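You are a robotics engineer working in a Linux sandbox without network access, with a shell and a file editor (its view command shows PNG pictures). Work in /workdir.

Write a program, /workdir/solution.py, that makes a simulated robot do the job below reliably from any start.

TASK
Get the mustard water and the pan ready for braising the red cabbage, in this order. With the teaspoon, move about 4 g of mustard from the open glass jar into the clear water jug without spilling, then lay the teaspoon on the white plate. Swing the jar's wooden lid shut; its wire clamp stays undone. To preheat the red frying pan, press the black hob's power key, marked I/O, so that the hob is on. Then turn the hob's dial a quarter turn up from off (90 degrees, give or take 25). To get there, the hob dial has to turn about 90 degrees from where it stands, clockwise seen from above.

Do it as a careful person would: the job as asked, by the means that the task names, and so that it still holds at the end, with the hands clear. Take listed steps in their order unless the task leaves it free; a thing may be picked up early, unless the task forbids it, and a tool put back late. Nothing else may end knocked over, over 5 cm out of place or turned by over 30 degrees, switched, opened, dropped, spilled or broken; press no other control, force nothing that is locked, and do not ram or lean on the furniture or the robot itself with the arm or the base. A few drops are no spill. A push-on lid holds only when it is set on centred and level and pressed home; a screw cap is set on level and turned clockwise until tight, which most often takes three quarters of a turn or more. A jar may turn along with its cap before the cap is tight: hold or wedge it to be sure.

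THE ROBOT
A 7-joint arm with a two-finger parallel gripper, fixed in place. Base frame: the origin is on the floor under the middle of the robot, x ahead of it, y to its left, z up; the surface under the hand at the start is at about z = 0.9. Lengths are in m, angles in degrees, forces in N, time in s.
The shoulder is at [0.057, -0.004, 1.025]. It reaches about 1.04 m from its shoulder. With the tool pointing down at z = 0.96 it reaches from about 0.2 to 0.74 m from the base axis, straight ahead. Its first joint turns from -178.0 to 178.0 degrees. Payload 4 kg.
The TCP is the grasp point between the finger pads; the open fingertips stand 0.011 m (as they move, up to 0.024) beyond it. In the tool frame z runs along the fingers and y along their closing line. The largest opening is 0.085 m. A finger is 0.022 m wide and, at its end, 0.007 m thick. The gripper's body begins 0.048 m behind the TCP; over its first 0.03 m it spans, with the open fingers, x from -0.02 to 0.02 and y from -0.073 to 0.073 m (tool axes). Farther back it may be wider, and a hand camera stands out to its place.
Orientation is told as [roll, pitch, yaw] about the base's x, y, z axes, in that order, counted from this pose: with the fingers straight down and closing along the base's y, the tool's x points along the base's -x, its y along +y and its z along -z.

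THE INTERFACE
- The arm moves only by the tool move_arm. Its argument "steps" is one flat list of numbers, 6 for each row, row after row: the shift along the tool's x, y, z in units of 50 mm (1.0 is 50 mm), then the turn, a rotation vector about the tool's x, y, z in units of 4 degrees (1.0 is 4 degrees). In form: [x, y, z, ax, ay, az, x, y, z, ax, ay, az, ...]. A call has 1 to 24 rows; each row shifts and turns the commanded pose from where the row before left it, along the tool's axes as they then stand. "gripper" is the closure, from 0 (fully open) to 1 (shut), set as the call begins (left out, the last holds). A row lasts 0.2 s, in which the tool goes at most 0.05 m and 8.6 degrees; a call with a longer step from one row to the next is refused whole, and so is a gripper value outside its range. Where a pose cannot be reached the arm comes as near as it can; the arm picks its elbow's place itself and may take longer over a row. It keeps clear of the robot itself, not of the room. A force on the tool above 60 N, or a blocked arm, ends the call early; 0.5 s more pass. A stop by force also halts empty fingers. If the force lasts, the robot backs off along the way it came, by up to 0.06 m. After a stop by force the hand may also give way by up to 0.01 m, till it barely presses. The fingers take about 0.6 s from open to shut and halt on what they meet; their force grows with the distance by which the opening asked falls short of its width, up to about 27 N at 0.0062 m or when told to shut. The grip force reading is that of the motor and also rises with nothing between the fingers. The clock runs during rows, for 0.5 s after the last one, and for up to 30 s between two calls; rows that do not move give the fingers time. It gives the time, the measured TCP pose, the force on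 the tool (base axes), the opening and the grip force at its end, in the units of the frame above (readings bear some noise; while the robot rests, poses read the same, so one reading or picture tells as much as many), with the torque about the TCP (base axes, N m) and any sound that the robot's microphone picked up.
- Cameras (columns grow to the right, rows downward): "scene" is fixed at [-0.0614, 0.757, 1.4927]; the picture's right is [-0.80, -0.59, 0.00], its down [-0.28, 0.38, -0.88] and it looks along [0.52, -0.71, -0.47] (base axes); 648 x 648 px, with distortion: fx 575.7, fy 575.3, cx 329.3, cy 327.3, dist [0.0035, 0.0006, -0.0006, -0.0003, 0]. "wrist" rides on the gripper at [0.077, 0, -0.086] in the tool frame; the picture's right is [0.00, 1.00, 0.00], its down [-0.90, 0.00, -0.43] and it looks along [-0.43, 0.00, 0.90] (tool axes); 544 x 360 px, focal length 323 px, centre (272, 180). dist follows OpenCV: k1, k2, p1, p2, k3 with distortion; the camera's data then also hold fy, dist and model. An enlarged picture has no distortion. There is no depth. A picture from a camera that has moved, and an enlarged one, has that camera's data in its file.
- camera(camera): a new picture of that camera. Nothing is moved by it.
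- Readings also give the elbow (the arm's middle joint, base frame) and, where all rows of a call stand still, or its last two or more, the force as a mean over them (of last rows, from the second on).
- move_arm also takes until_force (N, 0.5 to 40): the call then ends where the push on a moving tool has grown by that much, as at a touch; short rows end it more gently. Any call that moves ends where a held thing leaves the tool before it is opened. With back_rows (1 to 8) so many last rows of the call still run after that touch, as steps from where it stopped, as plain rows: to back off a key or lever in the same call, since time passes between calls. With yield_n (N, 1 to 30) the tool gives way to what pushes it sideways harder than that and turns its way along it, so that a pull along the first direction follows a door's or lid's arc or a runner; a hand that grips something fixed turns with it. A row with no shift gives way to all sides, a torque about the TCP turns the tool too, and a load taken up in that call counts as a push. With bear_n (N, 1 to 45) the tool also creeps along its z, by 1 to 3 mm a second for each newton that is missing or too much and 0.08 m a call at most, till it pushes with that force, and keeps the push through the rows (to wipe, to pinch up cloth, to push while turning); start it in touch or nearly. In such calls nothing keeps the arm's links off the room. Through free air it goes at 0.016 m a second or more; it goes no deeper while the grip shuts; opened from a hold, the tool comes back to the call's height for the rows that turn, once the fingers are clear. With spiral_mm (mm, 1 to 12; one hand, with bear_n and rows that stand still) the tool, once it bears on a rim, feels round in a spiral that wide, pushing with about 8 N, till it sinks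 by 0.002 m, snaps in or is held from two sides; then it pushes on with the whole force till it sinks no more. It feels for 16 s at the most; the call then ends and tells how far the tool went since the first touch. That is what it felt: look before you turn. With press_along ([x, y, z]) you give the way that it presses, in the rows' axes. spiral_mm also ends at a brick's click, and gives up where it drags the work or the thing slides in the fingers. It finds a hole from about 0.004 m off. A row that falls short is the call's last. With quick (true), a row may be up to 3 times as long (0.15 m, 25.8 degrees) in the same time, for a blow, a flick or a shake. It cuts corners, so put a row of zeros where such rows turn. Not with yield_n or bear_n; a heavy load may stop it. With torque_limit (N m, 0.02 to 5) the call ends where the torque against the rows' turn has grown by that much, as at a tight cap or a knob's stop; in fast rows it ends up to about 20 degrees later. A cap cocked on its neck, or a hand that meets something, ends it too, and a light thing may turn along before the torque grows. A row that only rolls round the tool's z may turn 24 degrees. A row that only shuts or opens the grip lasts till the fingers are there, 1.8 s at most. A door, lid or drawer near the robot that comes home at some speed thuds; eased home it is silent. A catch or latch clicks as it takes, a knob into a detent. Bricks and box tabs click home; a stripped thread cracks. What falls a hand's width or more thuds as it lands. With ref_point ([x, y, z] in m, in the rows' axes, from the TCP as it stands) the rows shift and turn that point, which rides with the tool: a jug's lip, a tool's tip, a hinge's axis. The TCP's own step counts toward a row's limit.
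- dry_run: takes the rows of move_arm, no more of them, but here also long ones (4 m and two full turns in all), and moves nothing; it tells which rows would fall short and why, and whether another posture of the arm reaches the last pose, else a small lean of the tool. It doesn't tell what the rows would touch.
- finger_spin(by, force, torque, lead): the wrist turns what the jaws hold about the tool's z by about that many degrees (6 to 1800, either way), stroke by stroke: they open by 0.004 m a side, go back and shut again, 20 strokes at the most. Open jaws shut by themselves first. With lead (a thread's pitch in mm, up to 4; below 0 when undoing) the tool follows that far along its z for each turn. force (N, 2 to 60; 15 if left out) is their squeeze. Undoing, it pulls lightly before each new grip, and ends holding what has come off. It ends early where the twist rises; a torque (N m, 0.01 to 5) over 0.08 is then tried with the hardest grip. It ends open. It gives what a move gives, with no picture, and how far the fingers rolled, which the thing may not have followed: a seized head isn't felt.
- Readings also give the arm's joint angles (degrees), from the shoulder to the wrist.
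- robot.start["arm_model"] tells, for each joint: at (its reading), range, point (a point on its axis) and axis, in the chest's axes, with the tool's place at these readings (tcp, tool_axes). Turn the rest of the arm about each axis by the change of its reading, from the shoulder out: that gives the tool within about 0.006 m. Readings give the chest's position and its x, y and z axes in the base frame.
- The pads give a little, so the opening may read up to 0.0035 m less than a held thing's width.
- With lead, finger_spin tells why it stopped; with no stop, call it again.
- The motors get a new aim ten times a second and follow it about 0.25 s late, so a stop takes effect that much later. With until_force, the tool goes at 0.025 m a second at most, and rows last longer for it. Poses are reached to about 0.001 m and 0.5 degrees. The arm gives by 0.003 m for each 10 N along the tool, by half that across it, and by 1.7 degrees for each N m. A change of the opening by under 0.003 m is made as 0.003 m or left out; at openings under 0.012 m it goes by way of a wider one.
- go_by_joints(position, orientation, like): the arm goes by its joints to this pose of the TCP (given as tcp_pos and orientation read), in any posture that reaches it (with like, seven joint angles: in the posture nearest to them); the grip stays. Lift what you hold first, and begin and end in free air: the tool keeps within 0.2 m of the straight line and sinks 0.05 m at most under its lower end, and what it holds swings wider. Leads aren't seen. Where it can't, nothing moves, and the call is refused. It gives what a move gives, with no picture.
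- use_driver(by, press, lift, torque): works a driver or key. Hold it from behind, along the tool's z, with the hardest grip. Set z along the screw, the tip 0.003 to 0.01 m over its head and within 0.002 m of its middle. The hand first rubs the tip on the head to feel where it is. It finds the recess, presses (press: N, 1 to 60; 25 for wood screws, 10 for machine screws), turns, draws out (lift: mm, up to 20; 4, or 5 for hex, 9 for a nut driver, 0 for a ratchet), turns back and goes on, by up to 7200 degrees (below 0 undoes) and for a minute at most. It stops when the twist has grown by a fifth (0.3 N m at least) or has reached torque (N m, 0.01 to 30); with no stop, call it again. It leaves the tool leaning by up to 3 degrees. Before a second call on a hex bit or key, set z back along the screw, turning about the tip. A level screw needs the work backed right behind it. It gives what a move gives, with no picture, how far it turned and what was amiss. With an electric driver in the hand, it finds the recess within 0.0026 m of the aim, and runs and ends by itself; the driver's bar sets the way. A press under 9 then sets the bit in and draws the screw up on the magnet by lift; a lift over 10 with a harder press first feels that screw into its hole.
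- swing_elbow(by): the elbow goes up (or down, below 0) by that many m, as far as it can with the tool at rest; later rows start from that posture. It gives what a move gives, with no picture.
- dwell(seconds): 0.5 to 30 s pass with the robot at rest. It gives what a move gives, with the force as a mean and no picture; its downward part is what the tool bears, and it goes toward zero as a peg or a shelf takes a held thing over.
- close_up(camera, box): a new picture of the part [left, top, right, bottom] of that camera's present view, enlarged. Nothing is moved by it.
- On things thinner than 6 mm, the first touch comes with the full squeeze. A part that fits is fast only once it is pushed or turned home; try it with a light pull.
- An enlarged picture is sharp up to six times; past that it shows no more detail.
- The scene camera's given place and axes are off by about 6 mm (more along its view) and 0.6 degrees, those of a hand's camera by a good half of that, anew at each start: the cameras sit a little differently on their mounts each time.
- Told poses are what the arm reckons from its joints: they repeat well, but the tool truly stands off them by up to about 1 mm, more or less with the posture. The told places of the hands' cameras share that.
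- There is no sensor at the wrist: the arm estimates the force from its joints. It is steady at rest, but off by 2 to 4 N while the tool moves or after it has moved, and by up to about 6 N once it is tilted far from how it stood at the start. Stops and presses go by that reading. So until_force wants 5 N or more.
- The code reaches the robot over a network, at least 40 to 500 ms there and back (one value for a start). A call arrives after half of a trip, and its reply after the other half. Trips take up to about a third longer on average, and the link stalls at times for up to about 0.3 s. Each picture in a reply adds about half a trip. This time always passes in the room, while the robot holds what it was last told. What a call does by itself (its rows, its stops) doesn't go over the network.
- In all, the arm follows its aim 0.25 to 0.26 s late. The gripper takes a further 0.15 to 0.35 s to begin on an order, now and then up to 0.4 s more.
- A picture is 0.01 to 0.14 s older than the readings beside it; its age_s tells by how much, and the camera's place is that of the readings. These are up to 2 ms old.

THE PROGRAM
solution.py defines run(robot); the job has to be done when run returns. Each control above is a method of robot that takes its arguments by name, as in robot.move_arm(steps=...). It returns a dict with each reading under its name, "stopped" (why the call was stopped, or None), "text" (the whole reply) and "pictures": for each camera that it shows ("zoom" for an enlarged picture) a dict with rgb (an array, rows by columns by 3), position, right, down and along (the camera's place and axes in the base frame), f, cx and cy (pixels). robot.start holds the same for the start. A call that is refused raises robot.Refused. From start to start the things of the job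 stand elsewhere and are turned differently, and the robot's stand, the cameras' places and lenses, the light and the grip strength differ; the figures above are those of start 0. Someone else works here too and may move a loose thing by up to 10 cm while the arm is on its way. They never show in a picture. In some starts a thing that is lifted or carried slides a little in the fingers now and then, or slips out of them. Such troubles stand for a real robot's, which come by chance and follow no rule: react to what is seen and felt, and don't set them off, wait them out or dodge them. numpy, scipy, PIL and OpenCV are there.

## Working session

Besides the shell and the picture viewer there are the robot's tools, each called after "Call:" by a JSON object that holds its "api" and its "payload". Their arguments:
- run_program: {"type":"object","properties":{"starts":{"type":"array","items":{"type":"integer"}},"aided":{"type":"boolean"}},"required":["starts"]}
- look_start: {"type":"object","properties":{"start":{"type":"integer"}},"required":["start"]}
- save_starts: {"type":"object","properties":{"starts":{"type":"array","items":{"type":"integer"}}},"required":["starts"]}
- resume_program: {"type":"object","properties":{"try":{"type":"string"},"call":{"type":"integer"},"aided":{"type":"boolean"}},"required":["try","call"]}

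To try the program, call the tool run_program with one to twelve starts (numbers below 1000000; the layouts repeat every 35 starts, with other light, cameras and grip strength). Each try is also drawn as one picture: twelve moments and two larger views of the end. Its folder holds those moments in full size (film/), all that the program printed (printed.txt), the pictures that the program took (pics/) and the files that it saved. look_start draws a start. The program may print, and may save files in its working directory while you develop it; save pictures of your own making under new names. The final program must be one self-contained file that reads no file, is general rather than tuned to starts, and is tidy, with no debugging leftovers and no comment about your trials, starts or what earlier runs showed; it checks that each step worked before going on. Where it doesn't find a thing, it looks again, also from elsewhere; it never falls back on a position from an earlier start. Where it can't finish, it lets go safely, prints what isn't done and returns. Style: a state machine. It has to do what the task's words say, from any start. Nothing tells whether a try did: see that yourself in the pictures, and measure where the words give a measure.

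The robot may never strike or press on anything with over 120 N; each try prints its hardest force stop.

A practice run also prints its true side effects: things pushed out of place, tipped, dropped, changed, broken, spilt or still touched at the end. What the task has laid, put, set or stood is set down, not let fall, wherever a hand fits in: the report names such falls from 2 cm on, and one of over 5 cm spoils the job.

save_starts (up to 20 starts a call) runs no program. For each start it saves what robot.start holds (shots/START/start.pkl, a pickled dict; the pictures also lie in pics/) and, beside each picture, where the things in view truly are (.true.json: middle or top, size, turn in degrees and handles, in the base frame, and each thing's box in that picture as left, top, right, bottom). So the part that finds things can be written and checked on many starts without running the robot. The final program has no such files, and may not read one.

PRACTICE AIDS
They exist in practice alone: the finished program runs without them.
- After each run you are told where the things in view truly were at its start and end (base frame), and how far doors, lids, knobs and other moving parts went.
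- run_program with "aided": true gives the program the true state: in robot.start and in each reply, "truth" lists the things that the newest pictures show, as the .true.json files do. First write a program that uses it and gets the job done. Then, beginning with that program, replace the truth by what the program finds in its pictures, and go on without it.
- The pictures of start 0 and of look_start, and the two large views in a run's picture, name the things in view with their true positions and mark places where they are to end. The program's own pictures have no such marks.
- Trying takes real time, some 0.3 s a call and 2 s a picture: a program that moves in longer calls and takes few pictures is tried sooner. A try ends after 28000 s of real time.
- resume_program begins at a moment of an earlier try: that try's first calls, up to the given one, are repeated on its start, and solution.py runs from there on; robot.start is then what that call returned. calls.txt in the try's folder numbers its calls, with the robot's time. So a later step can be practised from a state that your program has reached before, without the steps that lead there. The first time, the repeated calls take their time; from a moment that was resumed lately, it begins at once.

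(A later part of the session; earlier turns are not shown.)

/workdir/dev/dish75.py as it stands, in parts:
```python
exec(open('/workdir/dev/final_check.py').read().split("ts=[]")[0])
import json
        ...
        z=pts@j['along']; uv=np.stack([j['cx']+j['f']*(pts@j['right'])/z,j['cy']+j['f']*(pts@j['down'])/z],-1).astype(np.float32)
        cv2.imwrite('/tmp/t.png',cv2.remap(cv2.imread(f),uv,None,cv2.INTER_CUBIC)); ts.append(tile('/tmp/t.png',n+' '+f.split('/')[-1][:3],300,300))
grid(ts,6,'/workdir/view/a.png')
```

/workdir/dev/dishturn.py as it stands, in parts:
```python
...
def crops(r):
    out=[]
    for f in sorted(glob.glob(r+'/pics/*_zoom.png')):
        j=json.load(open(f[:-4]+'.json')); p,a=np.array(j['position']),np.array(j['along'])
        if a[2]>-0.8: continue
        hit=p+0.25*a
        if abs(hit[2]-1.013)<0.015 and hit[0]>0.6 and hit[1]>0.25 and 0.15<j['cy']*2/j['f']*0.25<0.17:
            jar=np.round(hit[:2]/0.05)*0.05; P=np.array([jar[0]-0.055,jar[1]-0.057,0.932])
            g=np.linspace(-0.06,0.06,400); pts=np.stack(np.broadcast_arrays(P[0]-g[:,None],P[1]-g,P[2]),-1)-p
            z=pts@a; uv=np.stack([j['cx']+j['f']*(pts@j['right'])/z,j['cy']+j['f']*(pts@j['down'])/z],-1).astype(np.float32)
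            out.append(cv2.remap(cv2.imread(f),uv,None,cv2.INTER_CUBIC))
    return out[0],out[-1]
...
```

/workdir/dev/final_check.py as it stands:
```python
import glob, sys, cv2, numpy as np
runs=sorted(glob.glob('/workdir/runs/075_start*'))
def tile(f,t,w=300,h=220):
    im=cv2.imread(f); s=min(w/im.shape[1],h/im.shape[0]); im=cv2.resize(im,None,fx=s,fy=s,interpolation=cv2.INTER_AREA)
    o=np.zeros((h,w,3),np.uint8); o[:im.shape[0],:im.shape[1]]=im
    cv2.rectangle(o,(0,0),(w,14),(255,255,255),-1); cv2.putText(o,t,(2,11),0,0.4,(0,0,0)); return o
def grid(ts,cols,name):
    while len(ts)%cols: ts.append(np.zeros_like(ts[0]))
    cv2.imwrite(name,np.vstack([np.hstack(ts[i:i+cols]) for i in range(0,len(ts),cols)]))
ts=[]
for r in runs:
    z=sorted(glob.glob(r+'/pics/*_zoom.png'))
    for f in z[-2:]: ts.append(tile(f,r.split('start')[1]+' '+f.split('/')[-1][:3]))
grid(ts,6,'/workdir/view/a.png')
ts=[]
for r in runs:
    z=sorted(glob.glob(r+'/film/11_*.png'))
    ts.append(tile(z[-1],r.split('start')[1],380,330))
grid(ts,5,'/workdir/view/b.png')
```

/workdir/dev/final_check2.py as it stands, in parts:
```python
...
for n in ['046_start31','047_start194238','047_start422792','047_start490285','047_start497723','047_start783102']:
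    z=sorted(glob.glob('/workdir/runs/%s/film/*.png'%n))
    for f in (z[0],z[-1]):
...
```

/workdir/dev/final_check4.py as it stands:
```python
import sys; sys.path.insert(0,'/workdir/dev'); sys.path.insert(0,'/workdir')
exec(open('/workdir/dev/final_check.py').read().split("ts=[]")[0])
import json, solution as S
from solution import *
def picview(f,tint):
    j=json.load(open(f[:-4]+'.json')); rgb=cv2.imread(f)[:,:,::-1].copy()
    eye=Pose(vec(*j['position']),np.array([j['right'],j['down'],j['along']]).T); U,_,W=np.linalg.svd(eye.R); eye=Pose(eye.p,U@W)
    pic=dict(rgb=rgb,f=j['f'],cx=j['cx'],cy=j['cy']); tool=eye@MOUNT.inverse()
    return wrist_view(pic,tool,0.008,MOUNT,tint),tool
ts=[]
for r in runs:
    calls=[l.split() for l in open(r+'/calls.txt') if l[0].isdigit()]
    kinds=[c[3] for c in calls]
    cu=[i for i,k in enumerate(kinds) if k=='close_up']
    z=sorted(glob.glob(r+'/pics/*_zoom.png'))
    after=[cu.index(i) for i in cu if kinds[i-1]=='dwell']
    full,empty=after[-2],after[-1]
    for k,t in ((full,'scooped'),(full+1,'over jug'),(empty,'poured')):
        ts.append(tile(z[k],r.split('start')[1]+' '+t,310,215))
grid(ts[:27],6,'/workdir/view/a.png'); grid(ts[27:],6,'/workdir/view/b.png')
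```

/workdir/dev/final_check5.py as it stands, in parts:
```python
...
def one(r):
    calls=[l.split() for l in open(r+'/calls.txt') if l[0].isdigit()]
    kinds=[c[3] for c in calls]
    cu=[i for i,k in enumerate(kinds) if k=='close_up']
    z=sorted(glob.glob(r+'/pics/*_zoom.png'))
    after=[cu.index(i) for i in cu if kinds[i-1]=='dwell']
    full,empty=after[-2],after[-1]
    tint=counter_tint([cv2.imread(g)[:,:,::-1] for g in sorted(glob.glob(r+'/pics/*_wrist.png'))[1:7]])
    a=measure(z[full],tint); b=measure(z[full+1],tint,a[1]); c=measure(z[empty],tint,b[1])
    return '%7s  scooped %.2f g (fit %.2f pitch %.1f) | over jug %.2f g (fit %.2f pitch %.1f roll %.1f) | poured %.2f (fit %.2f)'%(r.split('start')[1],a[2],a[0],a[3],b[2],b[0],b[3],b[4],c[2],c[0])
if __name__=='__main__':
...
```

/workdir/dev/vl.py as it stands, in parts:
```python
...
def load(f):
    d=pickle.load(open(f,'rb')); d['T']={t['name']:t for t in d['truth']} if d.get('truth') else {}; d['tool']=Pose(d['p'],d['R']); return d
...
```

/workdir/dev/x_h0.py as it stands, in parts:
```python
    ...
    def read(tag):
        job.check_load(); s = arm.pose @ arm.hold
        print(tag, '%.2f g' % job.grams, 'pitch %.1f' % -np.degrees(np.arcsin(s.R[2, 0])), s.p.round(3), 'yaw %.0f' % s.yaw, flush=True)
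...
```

```bash
cd /workdir && sed -i 's/075_start/084_start/' dev/final_check.py && python3 dev/final_check5.py | cut -c1-130 && python3 - <<'EOF'
exec(open('/workdir/dev/final_check.py').read().split("ts=[]")[0])
import json
JAR={'374885':(.65,.351),'176508':(.65,.351),'456303':(.65,.401),'750026':(.7,.301),'58888':(.65,.351),'86574':(.65,.351),'945410':(.65,.401),'618094':(.65,.351),'99702':(.7,.301),'384452':(.65,.151),'612097':(.65,.351),'61816':(.65,.401)}
A=[];B=[]
def T(im,t,w,h): cv2.imwrite('/tmp/t.png',im); return tile('/tmp/t.png',t,w,h)
for n in JAR:
    r='/workdir/runs/084_start'+n
    z=sorted(glob.glob(r+'/pics/*_zoom.png'))
    calls=[l.split() for l in open(r+'/calls.txt') if l[0].isdigit()]; kinds=[c[3] for c in calls]
    cu=[i for i,k in enumerate(kinds) if k=='close_up']; after=[cu.index(i) for i in cu if kinds[i-1]=='dwell']
    full,empty=after[-2],after[-1]
    for k,t in ((full,'scooped'),(full+1,'over jug'),(empty,'poured'),(-2,'display'),(-1,'dial')):
        im=cv2.imread(z[k]); h,w=im.shape[:2]; A.append(T(im[:,w//2-h//2:w//2+h//2],n+' '+t,150,150))
    im=cv2.imread(sorted(glob.glob(r+'/film/*.png'))[-1]); h,w=im.shape[:2]; B.append(T(cv2.resize(im[:,w//2-h//2:w//2+h//2],(400,400),interpolation=cv2.INTER_CUBIC),n,400,400))
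    jar=np.array([*JAR[n],1.013]); P=np.array([jar[0]-0.055,jar[1]-0.058,0.932]); found=[]
    for f in z:
        j=json.load(open(f[:-4]+'.json')); d=jar-j['position']; zz=d@j['along']
        if abs(zz-0.25)<0.02 and np.hypot(d@j['right'],d@j['down'])<0.045 and j['along'][2]<-0.8: found.append((f,j))
    col=[]
    for f,j in (found[0],found[-1]):
        g=np.linspace(-0.045,0.045,200); pts=np.stack(np.broadcast_arrays(P[0]-g[:,None],P[1]-g,P[2]),-1)-j['position']
        zz=pts@j['along']; uv=np.stack([j['cx']+j['f']*(pts@j['right'])/zz,j['cy']+j['f']*(pts@j['down'])/zz],-1).astype(np.float32)
        col.append(T(cv2.remap(cv2.imread(f),uv,None,cv2.INTER_CUBIC),'dish '+f.split('/')[-1][:3],200,200))
    B[-1]=np.hstack([B[-1],np.vstack(col)])
grid(A,10,'/workdir/view/a.png'); grid(B,3,'/workdir/view/b.png')
EOF
```

```text
 176508  scooped 3.70 g (fit 0.62 pitch 0.6) | over jug 2.22 g (fit 0.69 pitch -0.4 roll 2.9) | poured 0.00 (fit 0.68)
 374885  scooped 3.90 g (fit 0.60 pitch 1.4) | over jug 2.43 g (fit 0.61 pitch 1.0 roll -1.3) | poured 0.00 (fit 0.60)
 384452  scooped 3.83 g (fit 0.66 pitch 0.7) | over jug 3.75 g (fit 0.63 pitch 3.2 roll 0.4) | poured 0.00 (fit 0.55)
 456303  scooped 3.99 g (fit 0.67 pitch 2.1) | over jug 2.45 g (fit 0.69 pitch 1.6 roll 0.0) | poured 0.00 (fit 0.74)
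  58888  scooped 4.20 g (fit 0.65 pitch 1.2) | over jug 3.88 g (fit 0.65 pitch -0.1 roll -2.7) | poured 0.00 (fit 0.60)
 612097  scooped 3.60 g (fit 0.65 pitch 1.2) | over jug 2.75 g (fit 0.61 pitch 1.1 roll 1.3) | poured 0.00 (fit 0.49)
 618094  scooped 4.20 g (fit 0.69 pitch 0.0) | over jug 4.18 g (fit 0.69 pitch 2.2 roll 3.6) | poured 0.00 (fit 0.63)
  61816  scooped 4.14 g (fit 0.58 pitch -0.1) | over jug 3.83 g (fit 0.60 pitch 3.4 roll 4.5) | poured 0.00 (fit 0.51)
 750026  scooped 4.34 g (fit 0.74 pitch 1.3) | over jug 3.84 g (fit 0.71 pitch 0.7 roll -0.2) | poured 0.00 (fit 0.55)
  86574  scooped 4.25 g (fit 0.68 pitch 0.6) | over jug 2.37 g (fit 0.68 pitch -0.1 roll 1.6) | poured 0.00 (fit 0.62)
 945410  scooped 4.21 g (fit 0.63 pitch 0.2) | over jug 4.19 g (fit 0.63 pitch 5.8 roll -0.6) | poured 0.00 (fit 0.60)
  99702  scooped 3.99 g (fit 0.71 pitch 0.0) | over jug 2.73 g (fit 0.65 pitch -0.5 roll 0.1) | poured 0.00 (fit 0.65)
```

View /workdir/view/a.png

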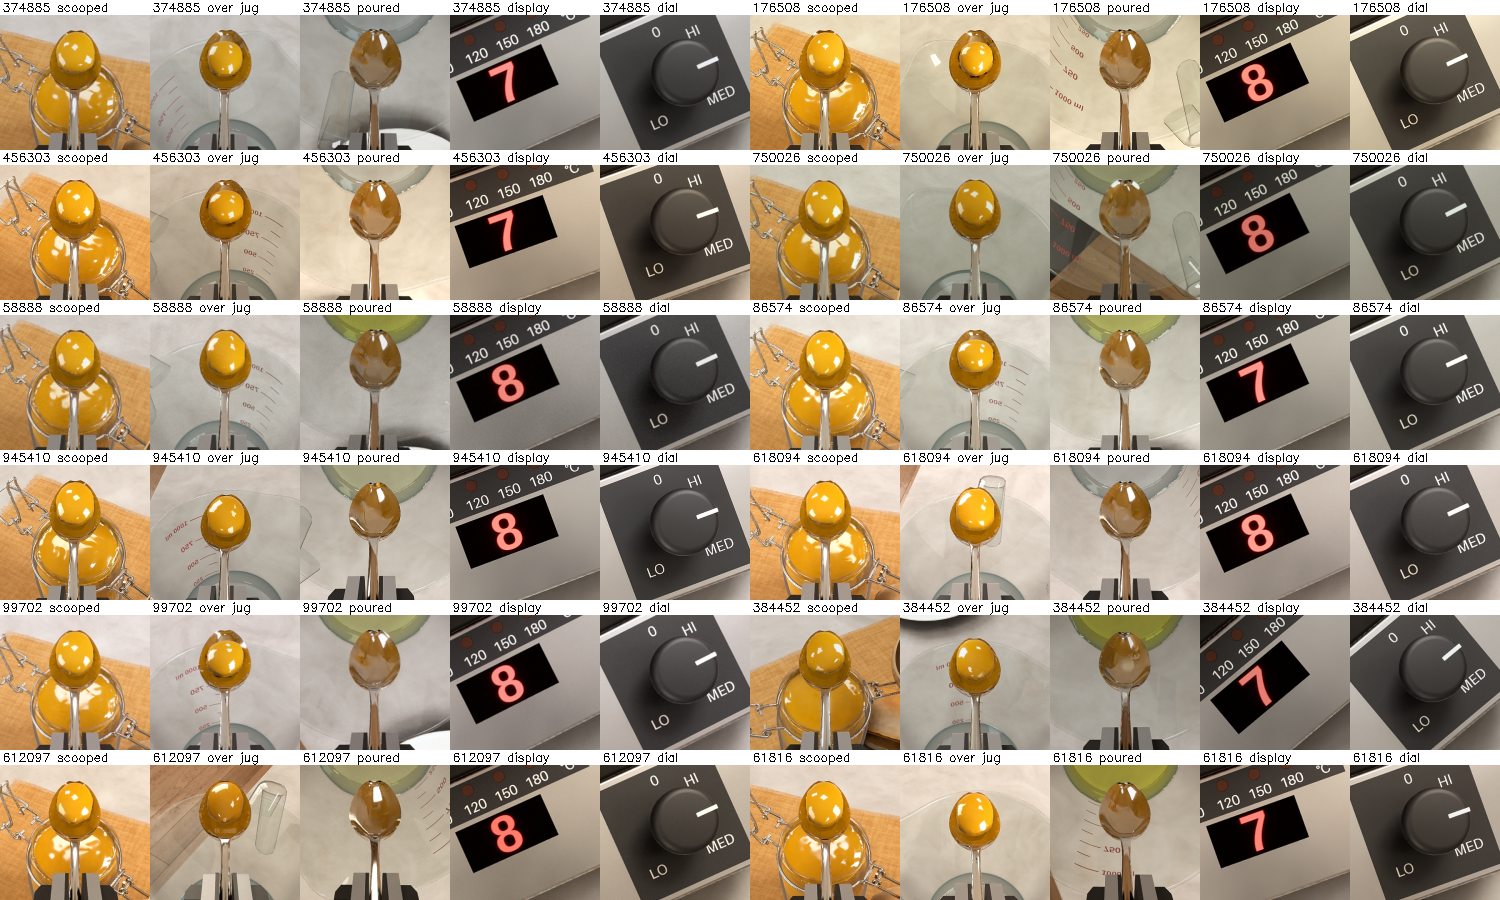

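View /workdir/view/b.png

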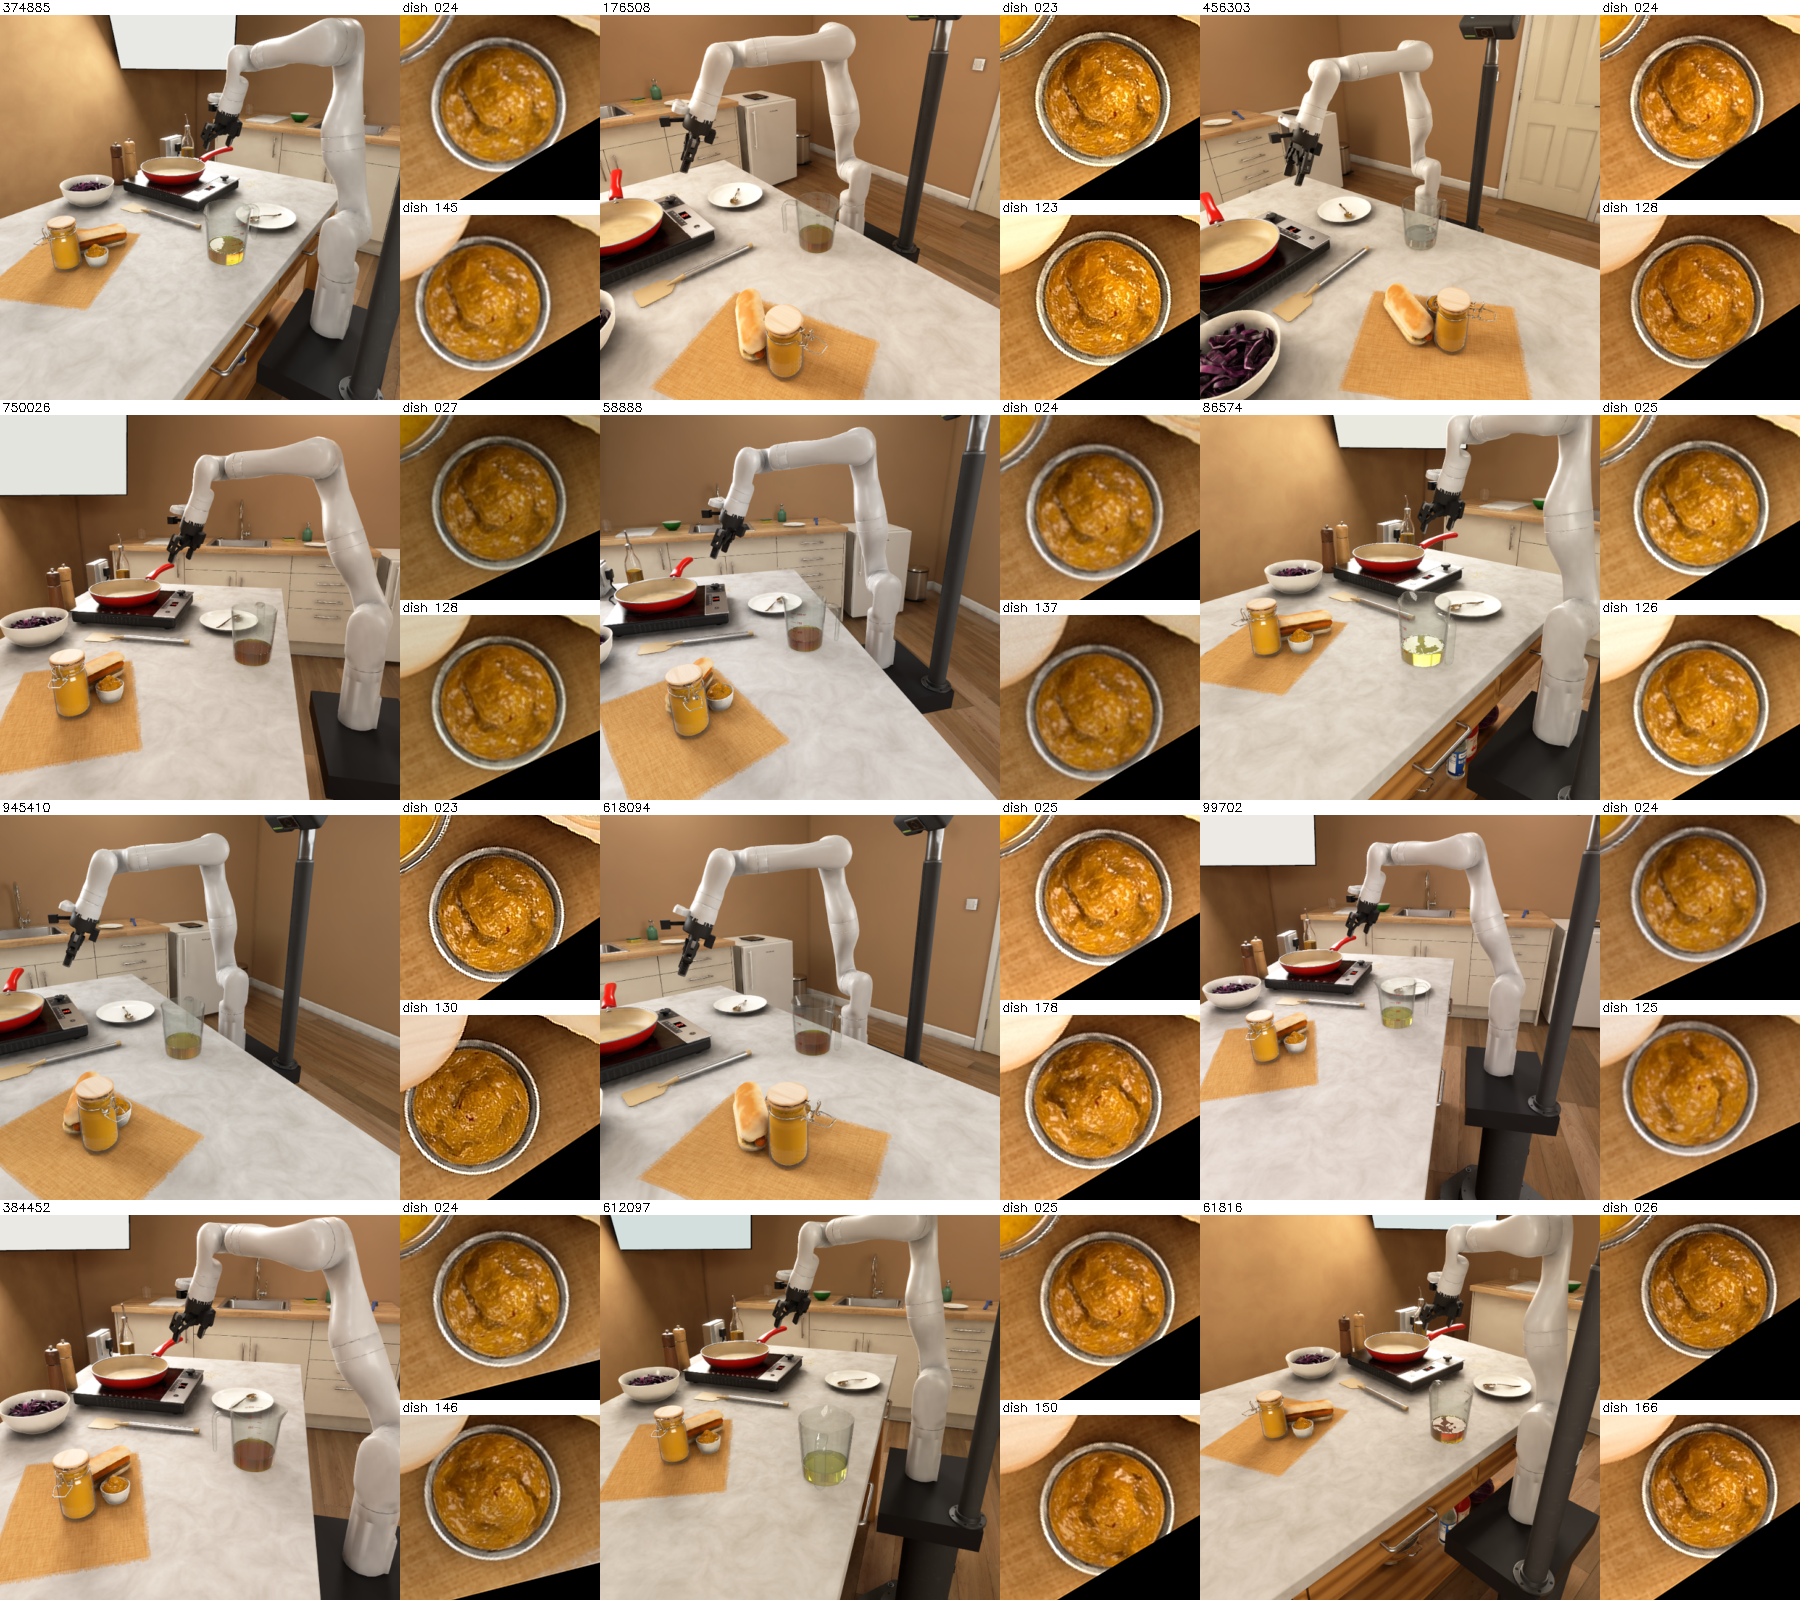

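```bash
cd /workdir && md5sum solution.py final_047.py && python3 -c "import ast;ast.parse(open('solution.py').read());print('parses')" && wc -l solution.py && grep -nE "^(import|from) " solution.py && echo '--- file access / truth use:' && (grep -nE "open\(|pickle|np\.load|imread|imwrite|\"truth\"|'truth'|\.true\.json" solution.py || echo none)
```

```text
94477370ced0b6828b6d6e52e470b8e7  solution.py
94477370ced0b6828b6d6e52e470b8e7  final_047.py
parses
1568 solution.py
6:from collections import Counter, namedtuple
7:from itertools import product
9:import cv2
10:import numpy as np
11:from scipy import ndimage
12:from scipy.spatial.transform import Rotation
--- file access / truth use:
none
```

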